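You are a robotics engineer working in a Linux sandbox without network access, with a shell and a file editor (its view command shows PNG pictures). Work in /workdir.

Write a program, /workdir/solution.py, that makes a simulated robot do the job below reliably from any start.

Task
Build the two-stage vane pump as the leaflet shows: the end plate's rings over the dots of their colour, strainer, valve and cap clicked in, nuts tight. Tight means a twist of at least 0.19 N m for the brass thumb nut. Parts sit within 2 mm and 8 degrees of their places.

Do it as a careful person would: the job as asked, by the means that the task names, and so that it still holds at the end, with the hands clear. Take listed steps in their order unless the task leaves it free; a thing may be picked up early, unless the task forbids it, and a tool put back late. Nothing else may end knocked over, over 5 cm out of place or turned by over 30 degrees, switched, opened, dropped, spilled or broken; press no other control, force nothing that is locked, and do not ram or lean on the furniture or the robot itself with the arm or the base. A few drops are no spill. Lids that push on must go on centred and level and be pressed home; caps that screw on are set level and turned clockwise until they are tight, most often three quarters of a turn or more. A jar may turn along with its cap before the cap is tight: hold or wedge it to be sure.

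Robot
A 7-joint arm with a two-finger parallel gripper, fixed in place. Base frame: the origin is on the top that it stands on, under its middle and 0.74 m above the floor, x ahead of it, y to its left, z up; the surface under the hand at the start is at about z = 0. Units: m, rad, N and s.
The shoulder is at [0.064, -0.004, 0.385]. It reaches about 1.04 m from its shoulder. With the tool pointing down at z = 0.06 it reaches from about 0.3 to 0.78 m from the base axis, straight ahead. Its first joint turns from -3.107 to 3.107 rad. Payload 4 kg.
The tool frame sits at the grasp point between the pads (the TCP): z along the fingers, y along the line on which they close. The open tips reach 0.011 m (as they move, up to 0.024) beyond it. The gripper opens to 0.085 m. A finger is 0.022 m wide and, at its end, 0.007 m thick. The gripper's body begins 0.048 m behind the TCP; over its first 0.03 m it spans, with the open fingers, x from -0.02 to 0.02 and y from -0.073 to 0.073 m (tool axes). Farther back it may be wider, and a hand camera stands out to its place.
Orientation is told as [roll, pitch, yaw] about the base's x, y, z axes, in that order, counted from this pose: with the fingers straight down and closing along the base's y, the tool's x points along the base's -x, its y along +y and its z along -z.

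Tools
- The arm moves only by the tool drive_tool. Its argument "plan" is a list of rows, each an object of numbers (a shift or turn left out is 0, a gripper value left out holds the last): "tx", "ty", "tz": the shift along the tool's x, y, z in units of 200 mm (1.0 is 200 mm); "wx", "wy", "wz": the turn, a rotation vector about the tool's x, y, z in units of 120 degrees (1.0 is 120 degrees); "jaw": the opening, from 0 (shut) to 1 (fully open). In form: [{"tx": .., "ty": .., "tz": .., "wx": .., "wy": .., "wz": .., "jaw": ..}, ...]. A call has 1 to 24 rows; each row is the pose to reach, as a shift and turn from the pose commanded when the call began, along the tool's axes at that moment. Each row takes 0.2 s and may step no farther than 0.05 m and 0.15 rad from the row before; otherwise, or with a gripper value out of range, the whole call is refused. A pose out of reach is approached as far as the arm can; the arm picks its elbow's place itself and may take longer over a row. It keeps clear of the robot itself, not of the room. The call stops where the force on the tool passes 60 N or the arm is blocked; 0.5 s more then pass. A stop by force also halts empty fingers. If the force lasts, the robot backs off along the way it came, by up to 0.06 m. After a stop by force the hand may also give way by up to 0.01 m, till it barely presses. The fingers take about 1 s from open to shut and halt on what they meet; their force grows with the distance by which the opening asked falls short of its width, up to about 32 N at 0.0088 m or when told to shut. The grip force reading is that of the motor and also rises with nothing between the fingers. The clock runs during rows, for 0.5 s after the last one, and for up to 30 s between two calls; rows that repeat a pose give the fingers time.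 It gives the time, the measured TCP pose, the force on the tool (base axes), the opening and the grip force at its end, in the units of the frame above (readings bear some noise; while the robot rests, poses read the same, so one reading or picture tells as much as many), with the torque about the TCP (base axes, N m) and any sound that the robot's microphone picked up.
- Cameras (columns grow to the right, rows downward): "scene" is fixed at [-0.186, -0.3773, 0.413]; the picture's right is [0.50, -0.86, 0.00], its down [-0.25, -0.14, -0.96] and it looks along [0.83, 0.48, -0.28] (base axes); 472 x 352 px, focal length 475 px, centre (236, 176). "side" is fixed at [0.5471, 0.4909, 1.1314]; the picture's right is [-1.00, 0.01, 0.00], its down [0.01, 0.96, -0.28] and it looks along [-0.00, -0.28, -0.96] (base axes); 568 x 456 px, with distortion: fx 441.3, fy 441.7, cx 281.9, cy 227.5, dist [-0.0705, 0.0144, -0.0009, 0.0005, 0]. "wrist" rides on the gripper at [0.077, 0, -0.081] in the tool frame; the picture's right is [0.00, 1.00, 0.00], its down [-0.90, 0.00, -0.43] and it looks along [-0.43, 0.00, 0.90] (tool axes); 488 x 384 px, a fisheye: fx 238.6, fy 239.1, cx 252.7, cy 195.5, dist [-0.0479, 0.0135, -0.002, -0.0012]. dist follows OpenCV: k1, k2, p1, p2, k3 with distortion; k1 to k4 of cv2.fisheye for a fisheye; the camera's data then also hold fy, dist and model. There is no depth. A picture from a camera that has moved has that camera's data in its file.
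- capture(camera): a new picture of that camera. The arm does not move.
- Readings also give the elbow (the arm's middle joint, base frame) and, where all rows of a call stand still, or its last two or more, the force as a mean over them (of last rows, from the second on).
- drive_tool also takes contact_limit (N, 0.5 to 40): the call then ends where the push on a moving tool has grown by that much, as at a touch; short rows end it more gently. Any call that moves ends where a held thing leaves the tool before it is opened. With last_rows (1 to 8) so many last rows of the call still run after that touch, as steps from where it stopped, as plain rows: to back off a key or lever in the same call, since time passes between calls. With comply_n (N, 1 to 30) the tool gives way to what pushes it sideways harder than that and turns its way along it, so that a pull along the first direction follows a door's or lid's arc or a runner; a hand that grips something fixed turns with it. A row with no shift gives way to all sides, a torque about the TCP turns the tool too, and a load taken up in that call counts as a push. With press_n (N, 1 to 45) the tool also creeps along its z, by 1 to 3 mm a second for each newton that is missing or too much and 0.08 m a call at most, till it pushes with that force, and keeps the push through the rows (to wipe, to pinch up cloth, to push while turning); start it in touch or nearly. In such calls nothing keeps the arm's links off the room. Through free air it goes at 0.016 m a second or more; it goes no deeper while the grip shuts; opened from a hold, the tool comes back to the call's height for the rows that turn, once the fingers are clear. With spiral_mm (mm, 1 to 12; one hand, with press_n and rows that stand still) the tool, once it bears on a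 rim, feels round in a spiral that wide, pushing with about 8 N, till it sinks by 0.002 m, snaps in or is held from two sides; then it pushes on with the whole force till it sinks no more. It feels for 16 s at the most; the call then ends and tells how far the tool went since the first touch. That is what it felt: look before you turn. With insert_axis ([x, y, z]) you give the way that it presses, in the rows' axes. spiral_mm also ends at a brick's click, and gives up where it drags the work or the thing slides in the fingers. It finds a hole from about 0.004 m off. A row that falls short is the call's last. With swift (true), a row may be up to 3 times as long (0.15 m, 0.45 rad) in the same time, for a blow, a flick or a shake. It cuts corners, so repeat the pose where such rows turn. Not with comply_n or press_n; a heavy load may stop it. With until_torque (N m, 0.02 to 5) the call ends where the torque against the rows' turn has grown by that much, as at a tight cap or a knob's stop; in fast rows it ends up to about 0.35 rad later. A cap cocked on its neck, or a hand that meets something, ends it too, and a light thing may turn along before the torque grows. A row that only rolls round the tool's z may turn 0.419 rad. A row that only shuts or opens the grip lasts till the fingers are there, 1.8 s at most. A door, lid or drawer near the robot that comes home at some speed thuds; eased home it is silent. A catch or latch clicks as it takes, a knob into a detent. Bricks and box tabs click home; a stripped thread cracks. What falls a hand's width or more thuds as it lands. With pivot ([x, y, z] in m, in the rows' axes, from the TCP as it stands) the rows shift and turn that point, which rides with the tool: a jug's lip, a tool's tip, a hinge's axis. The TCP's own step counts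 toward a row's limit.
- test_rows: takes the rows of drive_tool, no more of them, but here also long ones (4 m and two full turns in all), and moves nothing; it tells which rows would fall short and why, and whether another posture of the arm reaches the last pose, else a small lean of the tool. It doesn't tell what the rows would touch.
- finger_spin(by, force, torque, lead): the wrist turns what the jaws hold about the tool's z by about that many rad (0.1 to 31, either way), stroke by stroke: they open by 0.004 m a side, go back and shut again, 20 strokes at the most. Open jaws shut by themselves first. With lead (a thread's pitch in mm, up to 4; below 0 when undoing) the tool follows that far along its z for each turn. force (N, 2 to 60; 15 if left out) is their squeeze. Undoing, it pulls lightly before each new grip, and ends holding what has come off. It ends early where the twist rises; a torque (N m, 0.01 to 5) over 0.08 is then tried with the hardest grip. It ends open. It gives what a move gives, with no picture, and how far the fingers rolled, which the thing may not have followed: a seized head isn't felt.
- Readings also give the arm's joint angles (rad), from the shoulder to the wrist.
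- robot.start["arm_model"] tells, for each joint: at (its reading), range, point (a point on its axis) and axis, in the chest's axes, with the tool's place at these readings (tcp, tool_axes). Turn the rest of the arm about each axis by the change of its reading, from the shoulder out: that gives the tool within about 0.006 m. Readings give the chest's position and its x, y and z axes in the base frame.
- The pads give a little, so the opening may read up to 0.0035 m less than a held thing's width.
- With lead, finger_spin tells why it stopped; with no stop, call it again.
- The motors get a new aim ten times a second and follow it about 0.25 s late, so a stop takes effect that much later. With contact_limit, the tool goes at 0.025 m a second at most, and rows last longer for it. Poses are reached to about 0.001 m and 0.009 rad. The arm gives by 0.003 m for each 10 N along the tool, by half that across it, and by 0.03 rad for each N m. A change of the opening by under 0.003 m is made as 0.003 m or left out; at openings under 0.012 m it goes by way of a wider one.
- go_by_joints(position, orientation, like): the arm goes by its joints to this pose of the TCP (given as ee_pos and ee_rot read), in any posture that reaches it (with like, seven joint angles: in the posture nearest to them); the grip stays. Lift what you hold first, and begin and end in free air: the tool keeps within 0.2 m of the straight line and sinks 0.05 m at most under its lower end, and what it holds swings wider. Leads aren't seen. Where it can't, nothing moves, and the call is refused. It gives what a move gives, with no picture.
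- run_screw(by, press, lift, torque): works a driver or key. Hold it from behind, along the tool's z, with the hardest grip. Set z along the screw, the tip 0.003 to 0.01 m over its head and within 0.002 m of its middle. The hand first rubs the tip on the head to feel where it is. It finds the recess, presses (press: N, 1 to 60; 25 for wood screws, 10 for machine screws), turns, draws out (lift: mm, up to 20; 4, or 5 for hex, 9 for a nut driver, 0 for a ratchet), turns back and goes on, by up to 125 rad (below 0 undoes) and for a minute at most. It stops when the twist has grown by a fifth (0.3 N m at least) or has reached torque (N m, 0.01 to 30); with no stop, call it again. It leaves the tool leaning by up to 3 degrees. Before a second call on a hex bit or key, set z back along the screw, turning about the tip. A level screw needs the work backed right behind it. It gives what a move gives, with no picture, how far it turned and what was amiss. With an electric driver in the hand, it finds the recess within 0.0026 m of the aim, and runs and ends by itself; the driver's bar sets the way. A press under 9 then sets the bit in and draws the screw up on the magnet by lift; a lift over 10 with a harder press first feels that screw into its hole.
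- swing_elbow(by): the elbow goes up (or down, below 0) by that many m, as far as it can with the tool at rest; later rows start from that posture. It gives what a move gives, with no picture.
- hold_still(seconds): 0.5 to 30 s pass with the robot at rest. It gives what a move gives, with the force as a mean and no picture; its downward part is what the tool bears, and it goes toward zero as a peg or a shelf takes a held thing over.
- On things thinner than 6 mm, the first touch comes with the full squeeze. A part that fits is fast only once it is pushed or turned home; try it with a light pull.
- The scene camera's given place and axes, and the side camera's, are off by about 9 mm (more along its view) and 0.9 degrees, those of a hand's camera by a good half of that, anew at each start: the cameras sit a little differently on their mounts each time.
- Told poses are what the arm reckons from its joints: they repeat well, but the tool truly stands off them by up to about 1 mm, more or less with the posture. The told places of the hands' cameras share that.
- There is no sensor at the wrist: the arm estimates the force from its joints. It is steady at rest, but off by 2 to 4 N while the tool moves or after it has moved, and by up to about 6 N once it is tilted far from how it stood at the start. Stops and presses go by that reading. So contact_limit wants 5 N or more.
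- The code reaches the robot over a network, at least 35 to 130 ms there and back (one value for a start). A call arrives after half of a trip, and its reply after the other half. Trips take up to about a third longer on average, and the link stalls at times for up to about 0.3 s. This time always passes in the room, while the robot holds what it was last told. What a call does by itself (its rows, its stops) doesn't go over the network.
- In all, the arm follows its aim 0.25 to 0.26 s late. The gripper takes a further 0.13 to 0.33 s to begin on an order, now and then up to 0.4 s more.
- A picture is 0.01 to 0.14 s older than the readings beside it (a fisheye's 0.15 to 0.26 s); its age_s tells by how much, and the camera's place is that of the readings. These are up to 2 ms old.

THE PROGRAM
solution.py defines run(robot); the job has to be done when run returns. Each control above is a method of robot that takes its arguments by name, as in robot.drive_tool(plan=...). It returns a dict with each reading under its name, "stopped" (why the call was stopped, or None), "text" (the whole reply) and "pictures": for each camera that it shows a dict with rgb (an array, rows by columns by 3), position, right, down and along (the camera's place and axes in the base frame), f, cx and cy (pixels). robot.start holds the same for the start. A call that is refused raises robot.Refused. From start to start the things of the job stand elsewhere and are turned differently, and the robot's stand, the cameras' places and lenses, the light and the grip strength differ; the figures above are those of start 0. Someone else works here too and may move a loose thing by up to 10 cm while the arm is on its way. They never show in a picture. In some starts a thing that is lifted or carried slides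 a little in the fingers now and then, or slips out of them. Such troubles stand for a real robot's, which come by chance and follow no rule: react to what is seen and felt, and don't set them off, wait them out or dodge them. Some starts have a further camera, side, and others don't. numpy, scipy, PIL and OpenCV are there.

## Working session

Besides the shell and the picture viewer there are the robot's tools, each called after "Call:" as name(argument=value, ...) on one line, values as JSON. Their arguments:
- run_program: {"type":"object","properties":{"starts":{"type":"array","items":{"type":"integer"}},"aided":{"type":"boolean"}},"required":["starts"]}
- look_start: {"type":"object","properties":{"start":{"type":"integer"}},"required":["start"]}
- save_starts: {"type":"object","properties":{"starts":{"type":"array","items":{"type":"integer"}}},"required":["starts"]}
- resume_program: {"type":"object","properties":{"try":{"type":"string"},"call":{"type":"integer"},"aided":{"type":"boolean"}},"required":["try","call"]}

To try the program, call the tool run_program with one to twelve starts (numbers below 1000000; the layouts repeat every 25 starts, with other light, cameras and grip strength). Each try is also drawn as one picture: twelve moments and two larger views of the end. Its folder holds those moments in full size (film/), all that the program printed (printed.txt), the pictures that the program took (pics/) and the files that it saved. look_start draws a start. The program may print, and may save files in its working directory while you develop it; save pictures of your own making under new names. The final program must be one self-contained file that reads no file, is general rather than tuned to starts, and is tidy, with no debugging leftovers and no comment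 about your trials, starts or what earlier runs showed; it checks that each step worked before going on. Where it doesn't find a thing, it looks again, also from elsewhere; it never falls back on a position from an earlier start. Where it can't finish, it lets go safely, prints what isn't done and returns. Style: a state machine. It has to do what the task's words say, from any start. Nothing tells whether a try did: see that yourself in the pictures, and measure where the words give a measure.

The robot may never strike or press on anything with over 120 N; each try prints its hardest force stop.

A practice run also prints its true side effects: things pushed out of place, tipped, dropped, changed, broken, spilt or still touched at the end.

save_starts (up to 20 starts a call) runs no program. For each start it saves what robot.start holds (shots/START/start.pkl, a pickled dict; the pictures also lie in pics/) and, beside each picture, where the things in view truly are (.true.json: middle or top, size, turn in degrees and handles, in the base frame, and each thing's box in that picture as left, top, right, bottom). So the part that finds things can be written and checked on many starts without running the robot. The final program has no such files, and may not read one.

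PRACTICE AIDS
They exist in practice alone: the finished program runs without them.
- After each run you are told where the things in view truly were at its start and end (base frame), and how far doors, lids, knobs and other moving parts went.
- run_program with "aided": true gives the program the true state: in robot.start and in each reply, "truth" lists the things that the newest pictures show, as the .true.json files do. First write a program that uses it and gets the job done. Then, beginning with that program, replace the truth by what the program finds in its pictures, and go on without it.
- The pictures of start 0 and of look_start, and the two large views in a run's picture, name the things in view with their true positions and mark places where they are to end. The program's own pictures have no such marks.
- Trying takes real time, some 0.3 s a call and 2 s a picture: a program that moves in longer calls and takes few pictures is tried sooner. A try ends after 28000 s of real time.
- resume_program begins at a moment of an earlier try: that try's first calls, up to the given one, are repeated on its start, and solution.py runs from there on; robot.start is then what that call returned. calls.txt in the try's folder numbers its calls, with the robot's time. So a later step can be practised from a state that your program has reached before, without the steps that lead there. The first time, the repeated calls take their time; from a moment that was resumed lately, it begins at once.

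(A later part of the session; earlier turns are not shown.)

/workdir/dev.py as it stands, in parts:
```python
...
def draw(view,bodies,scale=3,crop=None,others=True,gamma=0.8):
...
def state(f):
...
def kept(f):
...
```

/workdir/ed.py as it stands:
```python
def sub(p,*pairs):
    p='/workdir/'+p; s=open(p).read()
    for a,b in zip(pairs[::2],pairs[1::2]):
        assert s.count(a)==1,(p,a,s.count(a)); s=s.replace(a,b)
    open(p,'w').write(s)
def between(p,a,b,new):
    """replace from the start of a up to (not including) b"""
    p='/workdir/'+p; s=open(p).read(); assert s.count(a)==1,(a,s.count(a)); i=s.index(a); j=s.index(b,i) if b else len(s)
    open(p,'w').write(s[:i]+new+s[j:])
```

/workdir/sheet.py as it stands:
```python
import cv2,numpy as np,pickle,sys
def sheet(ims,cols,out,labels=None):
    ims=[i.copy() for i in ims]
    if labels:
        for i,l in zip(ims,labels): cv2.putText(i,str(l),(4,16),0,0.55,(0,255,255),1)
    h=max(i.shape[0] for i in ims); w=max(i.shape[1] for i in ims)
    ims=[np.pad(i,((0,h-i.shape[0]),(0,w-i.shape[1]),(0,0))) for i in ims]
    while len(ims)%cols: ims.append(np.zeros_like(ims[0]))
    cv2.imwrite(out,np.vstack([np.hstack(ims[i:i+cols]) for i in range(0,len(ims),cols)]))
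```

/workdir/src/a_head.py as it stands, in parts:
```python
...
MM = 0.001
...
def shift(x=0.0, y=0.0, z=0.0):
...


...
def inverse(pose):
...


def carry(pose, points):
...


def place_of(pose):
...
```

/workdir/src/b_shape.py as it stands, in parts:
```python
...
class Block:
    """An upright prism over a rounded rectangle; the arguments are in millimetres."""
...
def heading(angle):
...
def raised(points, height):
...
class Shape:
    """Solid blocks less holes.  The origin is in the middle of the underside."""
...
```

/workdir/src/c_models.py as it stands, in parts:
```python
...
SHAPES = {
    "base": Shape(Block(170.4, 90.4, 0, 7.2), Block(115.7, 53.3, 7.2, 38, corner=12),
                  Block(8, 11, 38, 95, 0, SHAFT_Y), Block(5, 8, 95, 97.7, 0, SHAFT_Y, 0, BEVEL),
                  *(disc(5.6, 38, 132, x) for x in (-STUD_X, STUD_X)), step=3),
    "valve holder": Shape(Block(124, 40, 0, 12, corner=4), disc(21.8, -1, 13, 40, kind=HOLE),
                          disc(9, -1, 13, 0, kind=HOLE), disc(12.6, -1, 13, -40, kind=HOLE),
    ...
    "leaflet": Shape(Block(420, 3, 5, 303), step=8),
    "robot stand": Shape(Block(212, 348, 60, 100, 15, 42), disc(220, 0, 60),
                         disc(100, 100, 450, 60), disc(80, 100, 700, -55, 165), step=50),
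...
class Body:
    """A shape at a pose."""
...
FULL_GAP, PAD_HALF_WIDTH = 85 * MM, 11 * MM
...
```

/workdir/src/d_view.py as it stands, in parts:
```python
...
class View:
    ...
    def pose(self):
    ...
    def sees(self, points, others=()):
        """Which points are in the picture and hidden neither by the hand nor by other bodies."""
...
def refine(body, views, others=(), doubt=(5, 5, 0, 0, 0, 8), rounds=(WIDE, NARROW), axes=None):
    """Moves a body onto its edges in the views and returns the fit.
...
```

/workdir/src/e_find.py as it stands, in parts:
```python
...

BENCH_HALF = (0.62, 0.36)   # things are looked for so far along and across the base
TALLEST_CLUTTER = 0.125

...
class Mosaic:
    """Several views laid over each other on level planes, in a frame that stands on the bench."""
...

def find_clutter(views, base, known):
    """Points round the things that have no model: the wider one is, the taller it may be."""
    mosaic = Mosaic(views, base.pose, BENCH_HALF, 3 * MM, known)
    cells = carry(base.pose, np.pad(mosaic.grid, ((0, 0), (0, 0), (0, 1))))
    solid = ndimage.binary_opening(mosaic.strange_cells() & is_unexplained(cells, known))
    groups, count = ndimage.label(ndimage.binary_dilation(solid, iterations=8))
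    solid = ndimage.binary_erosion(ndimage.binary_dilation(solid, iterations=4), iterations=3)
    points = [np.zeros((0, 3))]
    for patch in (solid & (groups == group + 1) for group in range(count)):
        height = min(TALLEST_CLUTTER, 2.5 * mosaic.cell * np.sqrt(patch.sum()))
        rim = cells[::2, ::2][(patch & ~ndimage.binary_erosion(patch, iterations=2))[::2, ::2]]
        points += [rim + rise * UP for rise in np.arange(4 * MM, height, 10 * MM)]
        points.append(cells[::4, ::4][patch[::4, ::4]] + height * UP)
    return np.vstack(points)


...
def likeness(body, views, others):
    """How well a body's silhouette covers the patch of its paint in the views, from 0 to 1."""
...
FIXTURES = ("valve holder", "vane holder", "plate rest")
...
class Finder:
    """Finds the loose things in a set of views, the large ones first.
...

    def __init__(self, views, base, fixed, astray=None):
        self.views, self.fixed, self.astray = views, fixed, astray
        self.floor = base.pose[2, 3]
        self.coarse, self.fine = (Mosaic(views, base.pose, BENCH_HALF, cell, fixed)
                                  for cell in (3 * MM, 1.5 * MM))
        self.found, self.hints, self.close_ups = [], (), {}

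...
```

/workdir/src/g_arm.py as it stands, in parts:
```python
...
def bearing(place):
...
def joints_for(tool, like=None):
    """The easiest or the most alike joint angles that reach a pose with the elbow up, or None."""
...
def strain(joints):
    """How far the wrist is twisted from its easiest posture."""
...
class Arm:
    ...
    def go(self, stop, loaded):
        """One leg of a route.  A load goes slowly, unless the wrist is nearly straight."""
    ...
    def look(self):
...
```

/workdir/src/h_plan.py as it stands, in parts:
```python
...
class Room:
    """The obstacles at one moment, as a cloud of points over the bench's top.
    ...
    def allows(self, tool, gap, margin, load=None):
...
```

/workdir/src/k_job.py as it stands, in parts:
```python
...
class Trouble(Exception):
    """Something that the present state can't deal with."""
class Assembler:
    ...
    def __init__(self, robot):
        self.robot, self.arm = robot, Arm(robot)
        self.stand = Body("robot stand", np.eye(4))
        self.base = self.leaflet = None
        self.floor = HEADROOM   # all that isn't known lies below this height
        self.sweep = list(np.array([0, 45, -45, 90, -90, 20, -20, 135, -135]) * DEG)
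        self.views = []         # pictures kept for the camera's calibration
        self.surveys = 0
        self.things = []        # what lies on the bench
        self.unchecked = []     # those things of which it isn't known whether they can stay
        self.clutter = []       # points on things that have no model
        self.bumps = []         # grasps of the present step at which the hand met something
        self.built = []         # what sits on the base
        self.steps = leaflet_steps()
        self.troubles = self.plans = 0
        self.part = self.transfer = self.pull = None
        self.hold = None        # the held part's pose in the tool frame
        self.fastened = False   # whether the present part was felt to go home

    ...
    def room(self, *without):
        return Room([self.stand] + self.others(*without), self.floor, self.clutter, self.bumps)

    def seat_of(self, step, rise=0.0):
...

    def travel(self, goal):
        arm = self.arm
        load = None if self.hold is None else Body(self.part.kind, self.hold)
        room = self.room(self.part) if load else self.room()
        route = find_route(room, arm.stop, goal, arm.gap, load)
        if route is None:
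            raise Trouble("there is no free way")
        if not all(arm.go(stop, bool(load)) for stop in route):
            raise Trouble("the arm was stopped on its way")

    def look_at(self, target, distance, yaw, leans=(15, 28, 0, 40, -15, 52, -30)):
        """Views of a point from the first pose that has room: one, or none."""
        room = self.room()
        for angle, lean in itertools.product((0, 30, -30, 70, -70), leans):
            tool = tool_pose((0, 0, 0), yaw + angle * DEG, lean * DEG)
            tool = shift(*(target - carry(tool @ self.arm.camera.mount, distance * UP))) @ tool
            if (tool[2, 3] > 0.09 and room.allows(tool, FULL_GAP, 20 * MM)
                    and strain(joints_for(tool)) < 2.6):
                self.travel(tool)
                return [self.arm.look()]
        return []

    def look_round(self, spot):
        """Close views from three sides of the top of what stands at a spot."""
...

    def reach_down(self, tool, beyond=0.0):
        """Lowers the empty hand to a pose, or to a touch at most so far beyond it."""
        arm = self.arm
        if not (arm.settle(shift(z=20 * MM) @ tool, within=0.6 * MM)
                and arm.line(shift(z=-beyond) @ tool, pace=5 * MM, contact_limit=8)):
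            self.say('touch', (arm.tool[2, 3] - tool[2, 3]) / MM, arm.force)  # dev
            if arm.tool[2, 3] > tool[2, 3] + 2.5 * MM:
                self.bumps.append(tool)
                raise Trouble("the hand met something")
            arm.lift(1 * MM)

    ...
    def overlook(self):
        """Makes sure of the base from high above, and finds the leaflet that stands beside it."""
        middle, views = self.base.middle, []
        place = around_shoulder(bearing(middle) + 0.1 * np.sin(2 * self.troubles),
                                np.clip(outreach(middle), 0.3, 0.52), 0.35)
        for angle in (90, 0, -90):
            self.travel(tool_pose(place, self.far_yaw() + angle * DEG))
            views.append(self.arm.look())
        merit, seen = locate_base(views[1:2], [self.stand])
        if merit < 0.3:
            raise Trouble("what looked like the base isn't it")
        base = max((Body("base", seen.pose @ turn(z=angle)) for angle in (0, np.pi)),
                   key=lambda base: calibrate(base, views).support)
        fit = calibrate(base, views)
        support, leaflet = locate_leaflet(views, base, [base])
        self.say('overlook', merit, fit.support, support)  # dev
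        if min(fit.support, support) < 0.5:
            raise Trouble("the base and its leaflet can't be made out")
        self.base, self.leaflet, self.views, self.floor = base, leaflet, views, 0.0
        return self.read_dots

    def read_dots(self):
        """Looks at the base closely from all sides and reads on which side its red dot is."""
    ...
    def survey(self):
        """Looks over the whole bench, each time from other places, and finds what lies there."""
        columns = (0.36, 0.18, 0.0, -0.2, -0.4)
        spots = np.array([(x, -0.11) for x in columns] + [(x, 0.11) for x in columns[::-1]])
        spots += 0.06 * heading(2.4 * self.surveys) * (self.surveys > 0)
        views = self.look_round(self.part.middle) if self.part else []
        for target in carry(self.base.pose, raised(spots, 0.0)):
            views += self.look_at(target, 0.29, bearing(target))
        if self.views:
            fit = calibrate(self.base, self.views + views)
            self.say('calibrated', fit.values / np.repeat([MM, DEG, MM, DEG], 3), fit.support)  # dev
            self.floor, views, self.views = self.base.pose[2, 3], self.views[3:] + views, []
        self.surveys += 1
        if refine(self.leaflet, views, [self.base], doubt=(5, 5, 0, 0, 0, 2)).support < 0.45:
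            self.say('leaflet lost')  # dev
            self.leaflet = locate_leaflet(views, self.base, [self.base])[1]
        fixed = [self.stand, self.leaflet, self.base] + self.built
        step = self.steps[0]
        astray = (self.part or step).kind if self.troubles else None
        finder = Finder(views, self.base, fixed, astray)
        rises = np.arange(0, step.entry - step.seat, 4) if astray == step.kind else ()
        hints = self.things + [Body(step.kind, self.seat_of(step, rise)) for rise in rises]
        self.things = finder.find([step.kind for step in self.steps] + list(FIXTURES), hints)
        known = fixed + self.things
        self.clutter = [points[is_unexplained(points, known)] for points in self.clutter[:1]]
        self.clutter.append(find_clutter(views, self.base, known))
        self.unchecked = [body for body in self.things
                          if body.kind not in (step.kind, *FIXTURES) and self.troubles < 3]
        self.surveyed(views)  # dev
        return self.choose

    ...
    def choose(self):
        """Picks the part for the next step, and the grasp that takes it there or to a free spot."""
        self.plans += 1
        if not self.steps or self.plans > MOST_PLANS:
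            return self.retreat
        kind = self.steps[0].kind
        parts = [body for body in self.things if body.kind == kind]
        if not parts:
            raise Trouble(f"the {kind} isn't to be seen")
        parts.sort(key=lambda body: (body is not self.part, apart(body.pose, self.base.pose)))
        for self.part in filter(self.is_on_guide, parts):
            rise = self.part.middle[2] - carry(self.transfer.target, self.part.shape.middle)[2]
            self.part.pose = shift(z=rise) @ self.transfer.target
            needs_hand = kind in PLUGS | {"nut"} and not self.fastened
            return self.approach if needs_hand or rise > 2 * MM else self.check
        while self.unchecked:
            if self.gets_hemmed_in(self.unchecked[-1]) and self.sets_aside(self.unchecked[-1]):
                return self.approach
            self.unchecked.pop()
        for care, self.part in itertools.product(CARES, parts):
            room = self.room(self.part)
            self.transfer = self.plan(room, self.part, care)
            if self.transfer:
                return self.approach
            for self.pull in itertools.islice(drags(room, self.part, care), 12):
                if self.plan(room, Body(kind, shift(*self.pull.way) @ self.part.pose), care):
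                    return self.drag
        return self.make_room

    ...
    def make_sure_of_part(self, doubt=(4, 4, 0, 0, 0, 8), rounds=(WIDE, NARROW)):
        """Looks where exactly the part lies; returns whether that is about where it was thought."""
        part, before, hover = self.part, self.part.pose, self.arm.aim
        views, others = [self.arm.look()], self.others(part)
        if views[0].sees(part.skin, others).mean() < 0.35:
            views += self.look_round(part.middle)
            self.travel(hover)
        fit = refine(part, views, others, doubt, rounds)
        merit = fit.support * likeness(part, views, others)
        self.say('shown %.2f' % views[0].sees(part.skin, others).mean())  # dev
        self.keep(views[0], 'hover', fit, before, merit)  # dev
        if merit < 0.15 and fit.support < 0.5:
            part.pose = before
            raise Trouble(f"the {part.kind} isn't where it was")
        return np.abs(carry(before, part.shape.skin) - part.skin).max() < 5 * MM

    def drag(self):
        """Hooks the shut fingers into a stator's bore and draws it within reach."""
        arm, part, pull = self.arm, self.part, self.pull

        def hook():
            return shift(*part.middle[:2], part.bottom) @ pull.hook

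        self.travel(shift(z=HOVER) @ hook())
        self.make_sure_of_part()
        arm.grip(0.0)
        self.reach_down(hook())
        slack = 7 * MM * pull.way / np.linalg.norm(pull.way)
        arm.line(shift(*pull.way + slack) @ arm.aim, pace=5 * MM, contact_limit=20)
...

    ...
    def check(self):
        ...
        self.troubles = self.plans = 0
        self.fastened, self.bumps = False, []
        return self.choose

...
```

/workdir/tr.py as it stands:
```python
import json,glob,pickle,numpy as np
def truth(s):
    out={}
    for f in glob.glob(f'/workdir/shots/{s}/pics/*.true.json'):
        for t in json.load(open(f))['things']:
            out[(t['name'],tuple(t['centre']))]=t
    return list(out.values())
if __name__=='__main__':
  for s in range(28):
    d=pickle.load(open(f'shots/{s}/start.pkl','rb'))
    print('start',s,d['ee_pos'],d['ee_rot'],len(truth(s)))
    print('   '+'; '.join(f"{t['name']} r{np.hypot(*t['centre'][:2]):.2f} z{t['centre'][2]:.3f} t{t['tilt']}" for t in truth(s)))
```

View /workdir/v/bench.png

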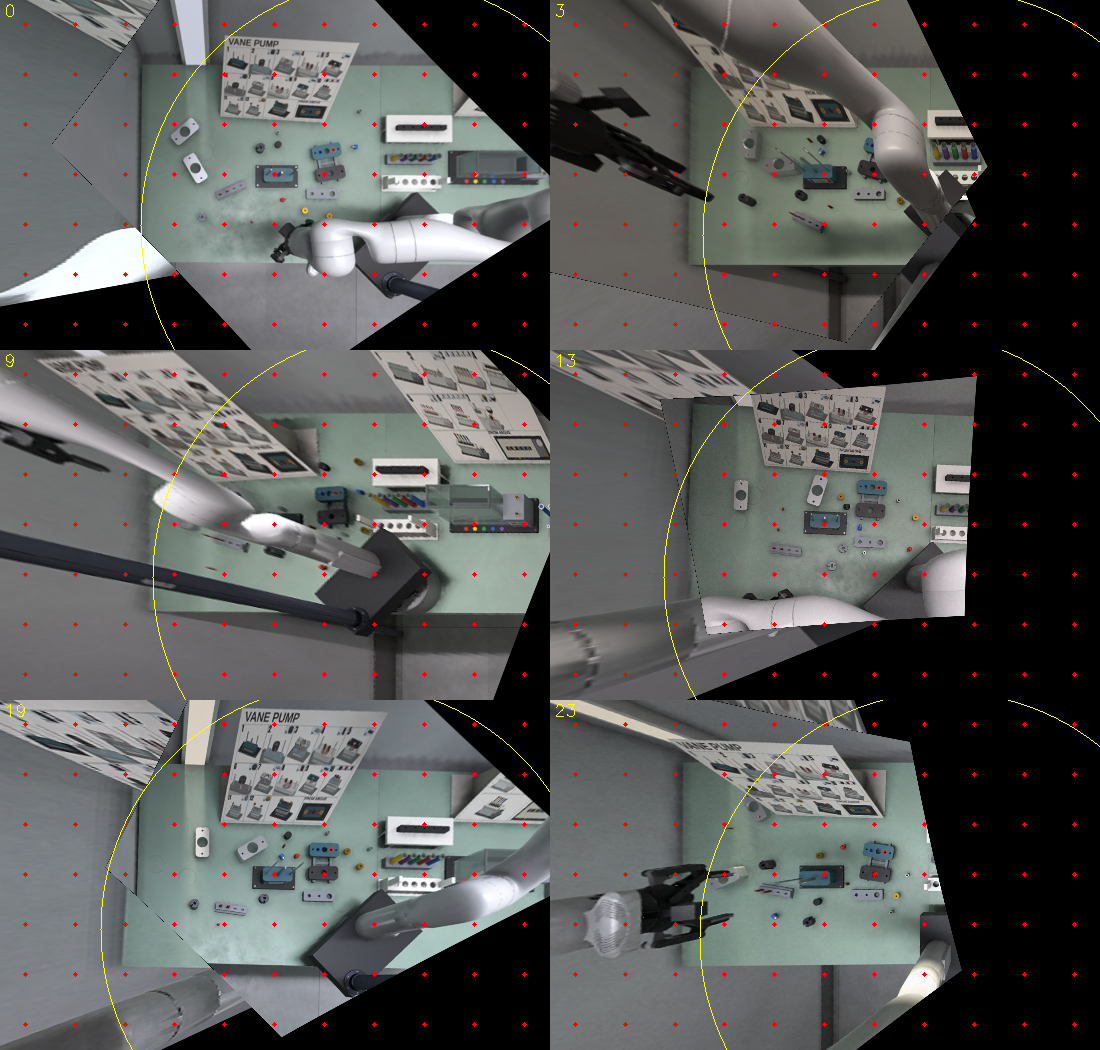

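```bash
cd /workdir && cp -r src old/src_042 && cat > p1.py <<'E'
from ed import *
K='src/k_job.py'; F='src/e_find.py'
sub(F,'''BENCH_HALF = (0.62, 0.36)   # things are looked for so far along and across the base
''','''WORK_AREA = (0.62, 0.36)    # things are looked for so far along and across the base
WHOLE_BENCH = (0.62, 0.48)  # and so far when one of them is lost
''',
'def find_clutter(views, base, known):','def find_clutter(views, base, area, known):',
'mosaic = Mosaic(views, base.pose, BENCH_HALF, 3 * MM, known)','mosaic = Mosaic(views, base.pose, area, 3 * MM, known)',
'def __init__(self, views, base, fixed, astray=None):','def __init__(self, views, base, area, fixed, astray=None):',
'(Mosaic(views, base.pose, BENCH_HALF, cell, fixed)','(Mosaic(views, base.pose, area, cell, fixed)')
sub(K,'''        self.surveys = 0
''','''        self.surveys = 0
        self.area = WORK_AREA   # what a survey covers
''',
'''    def travel(self, goal):
        arm = self.arm
''','''    def gets_to(self, goal):
        """Takes the hand to a pose by a free way; returns whether there is one."""
        arm = self.arm
''',
'''        if route is None:
            raise Trouble("there is no free way")
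        if not all(arm.go(stop, bool(load)) for stop in route):
            raise Trouble("the arm was stopped on its way")
''','''        if route and not all(arm.go(stop, bool(load)) for stop in route):
            raise Trouble("the arm was stopped on its way")
        return bool(route)

    def travel(self, goal):
        if not self.gets_to(goal):
            raise Trouble("there is no free way")
''',
'''room.allows(tool, FULL_GAP, 20 * MM)
                    and strain(joints_for(tool)) < 2.6):
                self.travel(tool)
''','''room.allows(tool, self.arm.gap, 20 * MM)
                    and strain(joints_for(tool)) < 2.6 and self.gets_to(tool)):
''',
'''    def reach_down(self''','''    def look_along(self, across, **options):
        """Views of the bench along two lines, so far to either side of the base."""
        columns = (0.36, 0.18, 0.0, -0.2, -0.4)
        spots = np.array([(x, -across) for x in columns] + [(x, across) for x in columns[::-1]])
        spots += 0.06 * heading(2.4 * self.surveys) * (self.surveys > 0)
        return [view for target in carry(self.base.pose, raised(spots, 0.0))
                for view in self.look_at(target, 0.29, bearing(target), **options)]

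    def reach_down(self''',
'''        """Looks over the whole bench, each time from other places, and finds what lies there."""
        columns = (0.36, 0.18, 0.0, -0.2, -0.4)
        spots = np.array([(x, -0.11) for x in columns] + [(x, 0.11) for x in columns[::-1]])
        spots += 0.06 * heading(2.4 * self.surveys) * (self.surveys > 0)
        views = self.look_round(self.part.middle) if self.part else []
        for target in carry(self.base.pose, raised(spots, 0.0)):
            views += self.look_at(target, 0.29, bearing(target))
''','''        """Looks over the bench, each time from other places, and finds what lies there."""
        views = self.look_round(self.part.middle) if self.part else []
        views += self.look_along(0.11)
        if self.area == WHOLE_BENCH:
            views += self.look_along(0.32, leans=(40, 52, 28))
''',
'Finder(views, self.base, fixed, astray)','Finder(views, self.base, self.area, fixed, astray)',
'find_clutter(views, self.base, known)','find_clutter(views, self.base, self.area, known)',
'''        self.unchecked = [body for body in self.things
                          if body.kind not in (step.kind, *FIXTURES) and self.troubles < 3]
''','''        self.unchecked = [body for body in self.things if body.kind not in (step.kind, *FIXTURES)]
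''',
'''        if not parts:
''','''        if not parts:
            self.area = WHOLE_BENCH
''',
'while self.unchecked:','while self.unchecked and self.troubles < 3:',
'''        self.fastened, self.bumps = False, []
''','''        self.fastened, self.bumps, self.area = False, [], WORK_AREA
''')
between(K,'        part, before, hover = self.part','    def drag(self)','''        part, before, hover = self.part, self.part.pose, self.arm.aim
        views, others = [self.arm.look()], self.others(part)

        def fits():
            fit = refine(part, views, others, doubt, rounds)
            merit = fit.support * likeness(part, views, others)
            self.say('shown %.2f' % views[0].sees(part.skin, others).mean(), len(views))  # dev
            self.keep(views[0], 'hover', fit, before, merit)  # dev
            return merit > 0.15 or fit.support > 0.5

        def is_plain():
            return views[0].sees(part.skin, others).mean() > 0.5

        if not (is_plain() and fits() and is_plain()):
            part.pose = before
            views += self.look_round(part.middle)
            if not fits():
                part.pose = before
                raise Trouble(f"the {part.kind} isn't where it was")
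            self.travel(hover)
        return np.abs(carry(before, part.shape.skin) - part.skin).max() < 5 * MM

''')
E
python3 p1.py; grep -n "BENCH_HALF\|Finder(\|find_clutter(" src/*.py x_*.py t15.py; grep -h "shown" runs/04[02]_*/log.txt | awk '{print int($NF*10)/10}' | sort | uniq -c; cat tb.sh; cat mk.py
```

```text
src/e_find.py:117:def find_clutter(views, base, area, known):
src/k_job.py:273:        finder = Finder(views, self.base, self.area, fixed, astray)
src/k_job.py:279:        self.clutter.append(find_clutter(views, self.base, self.area, known))
      6 0
      2 0.2
      1 0.5
     22 0.8
     24 0.9
    404 1
#!/bin/bash
# usage: tb.sh run_start from-call to-call
sed -e 's/stopped in row [0-9]*: the force on the tool changed by as much as was asked; the commanded pose now lies on the row.s line, as far along as the tool got/TOUCH/g' -e 's/; the commanded pose is now the measured one//' -e 's/  */ /g' /workdir/runs/$1/log.txt | awk -v a=$2 -v b=$3 '{ if (match($0,/\[[0-9]+ /)) n=substr($0,RSTART+1,RLENGTH-2)+0; if (n>=a && n<=b) print }' | grep -v -e '^\(approach\|grasp\|bring\|insert\|check\|set_down\|release\|recover\) ' -e 'shown 1' | cut -c1-${4:-190}
import glob,sys,symtable,builtins,re
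# usage: mk.py [extra files]  -> solution.py ; with no extras the "# dev" lines are left out
src=''.join(open(f).read() for f in sorted(glob.glob('/workdir/src/[a-w]_*.py')))
if len(sys.argv)==1: src=''.join(l for l in src.splitlines(True) if not l.rstrip().endswith('# dev'))
for f in sys.argv[1:]: src+='\n'+open(f).read()
open('/workdir/solution.py','w').write(src.rstrip()+'\n')
top=symtable.symtable(src,'s','exec'); known={s.get_name() for s in top.get_symbols() if s.is_assigned() or s.is_imported() or s.is_namespace()}|set(dir(builtins))
def walk(t):
    for s in t.get_symbols():
        if s.is_global() and s.is_referenced() and s.get_name() not in known: print('UNDEFINED',s.get_name(),'in',t.get_name())
    for c in t.get_children(): walk(c)
walk(top)
defs=set(re.findall(r'def (\w+)',src))|set(re.findall(r'\.(\w+)(?=[\w., \[\]]*=[^=])',src))|set(re.findall(r'^    (\w+):',src,re.M))
for n in set(re.findall(r'(?:self|arm|bench)\.(\w+)',src))-defs-{'__dict__'}: print('ATTR?',n)
```

```bash
cd /workdir && python3 mk.py x_tab.py x_dev.py; echo '["042_start59",936,"a.area=WORK_AREA"]' > resume.json; ls runs/042_start59/st | sort -n | tr '\n' ' ' | tail -c 300
```

```text
ATTR? astype
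pkl 794.pkl 798.pkl 803.pkl 809.pkl 813.pkl 817.pkl 822.pkl 829.pkl 833.pkl 838.pkl 843.pkl 848.pkl 852.pkl 857.pkl 862.pkl 866.pkl 871.pkl 876.pkl 878.pkl 881.pkl 886.pkl 891.pkl 893.pkl 897.pkl 936.pkl 939.pkl 978.pkl 981.pkl 1020.pkl 1023.pkl 1062.pkl 1065.pkl 1104.pkl 1107.pkl 1146.pkl 1149.pkl 
```

Call:
resume_program(try="042_start59", call=936)

```text
start 59: the program ran to its end; ended at 2902 s after 375 calls; force stops 0; side effects: none; picture: runs/043_start59/film.png
truly, at the start (base frame, m): tall stator middle [0.716, 0.233, 0.015], turned 176.0 degrees; tall rotor middle [0.48, 0.289, 0.015], turned 11.0 degrees; middle plate middle [0.412, 0.024, 0.016], turned -131.0 degrees; short stator middle [0.841, 0.436, 0.009], turned -49.0 degrees; short rotor middle [0.82, 0.349, 0.009], turned 120.0 degrees; short vane middle [0.454, 0.118, 0.009], turned -93.0 degrees; end plate middle [0.479, -0.035, 0.017], turned -131.0 degrees; steel spacer middle [0.593, 0.152, 0.008], turned -166.0 degrees; steel spacer middle [0.341, 0.045, 0.008], turned 148.0 degrees; inlet strainer middle [0.419, -0.118, 0.009], turned 34.0 degrees; exhaust valve middle [0.309, 0.199, 0.009], turned -115.0 degrees; shaft cap middle [0.587, -0.09, 0.009], turned 45.0 degrees; brass thumb nut middle [0.506, -0.2, 0.007], turned -88.0 degrees; brass thumb nut middle [0.294, -0.025, 0.007], turned 164.0 degrees; valve holder middle [0.382, 0.127, 0.006], turned -135.0 degrees; vane holder middle [0.648, 0.399, 0.007], turned -152.0 degrees
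truly, at the end (base frame, m): tall stator middle [0.559, 0.205, 0.053], turned -135.0 degrees; tall rotor middle [0.557, 0.207, 0.053], turned 45.0 degrees; middle plate middle [0.558, 0.205, 0.072], turned -135.0 degrees; short stator middle [0.558, 0.205, 0.085], turned 45.0 degrees; short rotor middle [0.557, 0.207, 0.085], turned -135.0 degrees; end plate middle [0.559, 0.205, 0.099], turned -135.0 degrees; steel spacer middle [0.591, 0.238, 0.112], turned -91.0 degrees; steel spacer middle [0.526, 0.173, 0.112], turned 178.0 degrees; inlet strainer middle [0.577, 0.224, 0.107], turned -122.0 degrees; exhaust valve middle [0.54, 0.187, 0.107], turned -121.0 degrees; shaft cap middle [0.559, 0.205, 0.108], turned 57.0 degrees; brass thumb nut middle [0.526, 0.172, 0.127], turned -139.0 degrees; brass thumb nut middle [0.591, 0.237, 0.127], turned -136.0 degrees; valve holder middle [0.382, 0.127, 0.006], turned -135.0 degrees; plate rest middle [0.445, -0.005, 0.006], turned -131.0 degrees; yellow vial middle [0.284, -0.168, 0.037], turned -135.0 degrees
choose: the nut isn't to be seen
grasp: the nut didn't come up
grasp: the hand met something
```

```bash
cd /workdir && ./tb.sh 043_start59 0 2000 220
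```

```text
survey [939 1953s real 639 cpu 1] nut
 [978 2015s] surveyed 13 missing ['nut'] []
choose [978 2015s real 680 cpu 18] nut
 [978 2015s] TROUBLE the nut isn't to be seen 
survey [981 2034s real 683 cpu 18] nut
 [1044 2138s] surveyed 20 missing [] ['nut 0.62 inverted']
choose [1044 2138s real 739 cpu 37] nut
 [1044 2138s] plan nut hold [-1.47 -0.01 13.75] up [0.17 0. 0.98] False 0.043
 [1048 2178s] hover nut sup 0.58 n 148 merit 0.55 [ 0. -0.3 0. ] [ 0. -0. -0.3] 
 [1051 2183s] gripped 24.8/24.6 42.9 [-1.6 -0. 13.79] [ 1.5 1. -0.5]
 [1053 2185s] TROUBLE the nut didn't come up stopped in row 1: the held thing left the tool
survey [1057 2192s real 848 cpu 132] nut
 [1130 2319s] surveyed 20 missing [] ['nut 0.65 inverted']
choose [1130 2319s real 915 cpu 157] nut
 [1130 2319s] plan nut hold [ 1.99 0. 11.62] up [ 0. -0. 1.] False 0.043
 [1134 2355s] hover nut sup 0.67 n 148 merit 0.57 [ 0.1 -0.1 0. ] [-0. 0. 0.] 
 [1140 2362s] touch 16.218355633622345 [ 0.6 -0.9 -0.8]
 [1140 2362s] TROUBLE the hand met something TOUCH
survey [1143 2368s real 938 cpu 168] nut
 [1224 2498s] surveyed 23 missing [] ['nut 0.63 inverted']
choose [1224 2498s real 1010 cpu 191] nut
 [1224 2498s] plan nut hold [-0.01 -0.01 11.62] up [0. 0. 1.] False 0.043
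 [1228 2535s] hover nut sup 0.63 n 149 merit 0.60 [ 0.3 -0.1 0. ] [ 0. -0. -0.] 
 [1231 2541s] gripped 24.8/24.6 42.8 [-0.38 -0. 11.84] [ 2.3 -1.4 -0.8]
 [1238 2556s] hand nut sup 0.63 n 122 [-0.4 0.1 2. ] [ 0. 0.8 -0. ] 
 [1240 2559s] set down -1.9061042518346543 [ 0.6 -2.1 0.9]
choose [1242 2561s real 1044 cpu 207] nut
 [1242 2561s] plan nut hold [ 0.7 0. 18.39] up [-0.79 -0. 0.62] False 0.043
 [1247 2574s] hover nut sup 0.59 n 148 merit 0.55 [-1.2 0.3 -0. ] [-0. 0. 0.1] 
 [1250 2580s] gripped 24.8/24.6 42.9 [ 0.79 0. 18.07] [-0.1 -0.7 -1.8]
 [1257 2595s] hand nut sup 0.63 n 131 [-0.7 0.1 0.8] [-0. -0.3 -0. ] 
 [1259 2598s] set down -0.0440717781706023 [1.3 1. 1.8]
choose [1261 2600s real 1064 cpu 213] nut
 [1261 2600s] plan nut hold [-10.7 0. 27.35] up [ 0.79 0. -0.62] False 0.043
 [1267 2617s] hover nut sup 0.67 n 103 merit 0.62 [-2.3 -1.6 -0. ] [-0. 0. 0.7] 
 [1272 2624s] gripped 24.4/24.6 42.8 [-10.41 0. 26.76] [-0.1 -3.7 -0.4]
 [1280 2646s] hand nut sup 0.76 n 82 [-0.6 0.1 0.6] [0. 0.3 0. ] 
 [1282 2649s] set down -1.0408687167594615 [ 0.1 -0.3 0.6]
choose [1284 2651s real 1089 cpu 220] nut
 [1284 2651s] plan nut hold [ 0. 0. 25.62] up [-0. 0. -1.] True 0.043
 [1289 2661s] hover nut sup 0.70 n 103 merit 0.66 [ 0.5 -0.2 0. ] [-0. 0. 0.1] 
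 [1292 2667s] gripped 24.4/24.6 43.0 [-0.18 0. 25.35] [-0.1 -1.4 -0.8]
 [1298 2676s] hand nut sup 0.82 n 72 [-0.7 0.2 1.4] [ 0. 0.7 -0. ] 
 [1299 2677s] settled [-0. 0.2 16.5] [ 1.7 -0.9 -1.5]
 [1300 2679s] down [0.9 0.7 4.6] [ 0.9 -2.2 -0.7] TOUCH
screw [1300 2679s real 1100 cpu 221] nut
 [1301 2743s] spin 1.2 fingers rolled: 16.581 | strokes: 6
 [1302 2804s] spin -0.6 fingers rolled: 12.566 | strokes: 5
 [1303 2858s] spin -1.8 fingers rolled: 8.762 | strokes: 5 | stopped: the twist at the wrist rose to the torque asked for
 [1304 2871s] spin -2.1 fingers rolled: 0.14 | strokes: 2 | stopped: the twist at the wrist rose to the torque asked for
 [1305 2888s] last -2.3 fingers rolled: 1.501 | strokes: 2
 [1310 2894s] seat nut sup 0.67 n 103 merit 0.61 [-0.2 0.5 0.2] [-0. 0. 0.] 
choose [1310 2894s real 1217 cpu 222] 
retreat [1310 2894s real 1217 cpu 222] 
```

```bash
cd /workdir && export OMP_NUM_THREADS=1 && cat > t71.py <<'E'
from dev import *
ims=[]
for f in sorted(glob.glob('runs/043_start59/k/*hover*'))[:3]:
    v,p,o,e=kept(f); ims.append(draw(v,[p],scale=1)); a=state(sorted(glob.glob('runs/043_start59/st/*.pkl'))[0])
    B=a.base.pose
    print(f,carry(inverse(B),p.middle)/MM,'tool',carry(inverse(B),place_of(v.tool))/MM,'eye',carry(inverse(B),v.eye)/MM, 'y axis',(inverse(B)@v.tool)[:3,1])
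print('leaflet',carry(inverse(B),a.leaflet.pose[:3,3])/MM)
sheet(ims,3,'v/kv.png')
E
python3 t71.py; grep -n "" runs/043_start59/calls.txt | sed -n '1136,1142p' | cut -c1-250
```

```text
runs/043_start59/k/1048_hover_nut.pkl [277.49 409.67   7.  ] tool [276.2  406.94  82.27] eye [235.21 328.91 145.22] y axis [-0.86  0.5  -0.  ]
runs/043_start59/k/1134_hover_nut.pkl [278.01 409.9    6.87] tool [279.69 406.44  80.  ] eye [247.76 474.5  157.98] y axis [ 0.93  0.38 -0.  ]
runs/043_start59/k/1228_hover_nut.pkl [278.21 410.08   6.87] tool [279.1  409.44  80.46] eye [204.28 396.56 157.71] y axis [-0.12  0.99 -0.  ]
leaflet [-55.04 183.64   0.53]
1136:1136 2358.7 s drive_tool
1137:1137 2359.6 s drive_tool
1138:1138 2360.4 s drive_tool
1139:1139 2361.2 s drive_tool
1140:1140 2362.5 s drive_tool
1141:1141 2363.7 s drive_tool
1142:1142 2366.3 s drive_tool
```

View /workdir/v/kv.png

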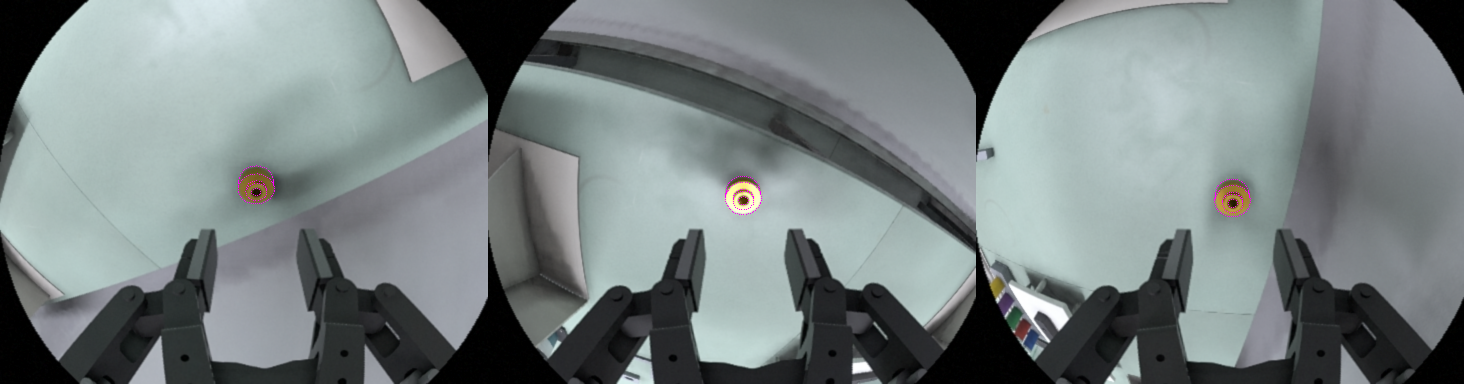

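```bash
cd /workdir && rm resume.json && cat > p1.py <<'E'
from ed import *
K='src/k_job.py'
sub('src/c_models.py','''    "robot stand":''','''    "back wall": Shape(Block(1200, 2, 0, 450), step=30),
    "robot stand":''')
sub(K,'''        self.base = self.leaflet = None
''','''        self.walls = []
        self.base = self.leaflet = None
''',
'''        return Room([self.stand] + self.others(*without), self.floor, self.clutter, self.bumps)
''','''        bodies = [self.stand] + self.walls + self.others(*without)
        return Room(bodies, self.floor, self.clutter, self.bumps)
''',
'''        self.base, self.leaflet, self.views, self.floor = base, leaflet, views, 0.0
''','''        self.base, self.leaflet, self.views, self.floor = base, leaflet, views, 0.0
        back = np.sign(carry(inverse(base.pose), leaflet.middle)[1])
        self.walls = [Body("back wall", base.pose @ shift(y=back * WHOLE_BENCH[1]))]
''')
E
python3 p1.py; python3 mk.py x_tab.py x_dev.py; python3 -c "
from dev import *
print({k:len(v.skin) for k,v in SHAPES.items()})"
```

```text
ATTR? astype
{'base': 879, 'valve holder': 413, 'vane holder': 611, 'plate rest': 420, 'leaflet': 1344, 'back wall': 5376, 'robot stand': 2322, 'tall rotor': 1042, 'short rotor': 730, 'tall stator': 610, 'short stator': 510, 'tall vane': 298, 'short vane': 190, 'middle plate': 425, 'end plate': 414, 'cap': 858, 'valve': 403, 'strainer': 495, 'spacer': 228, 'nut': 478}
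```

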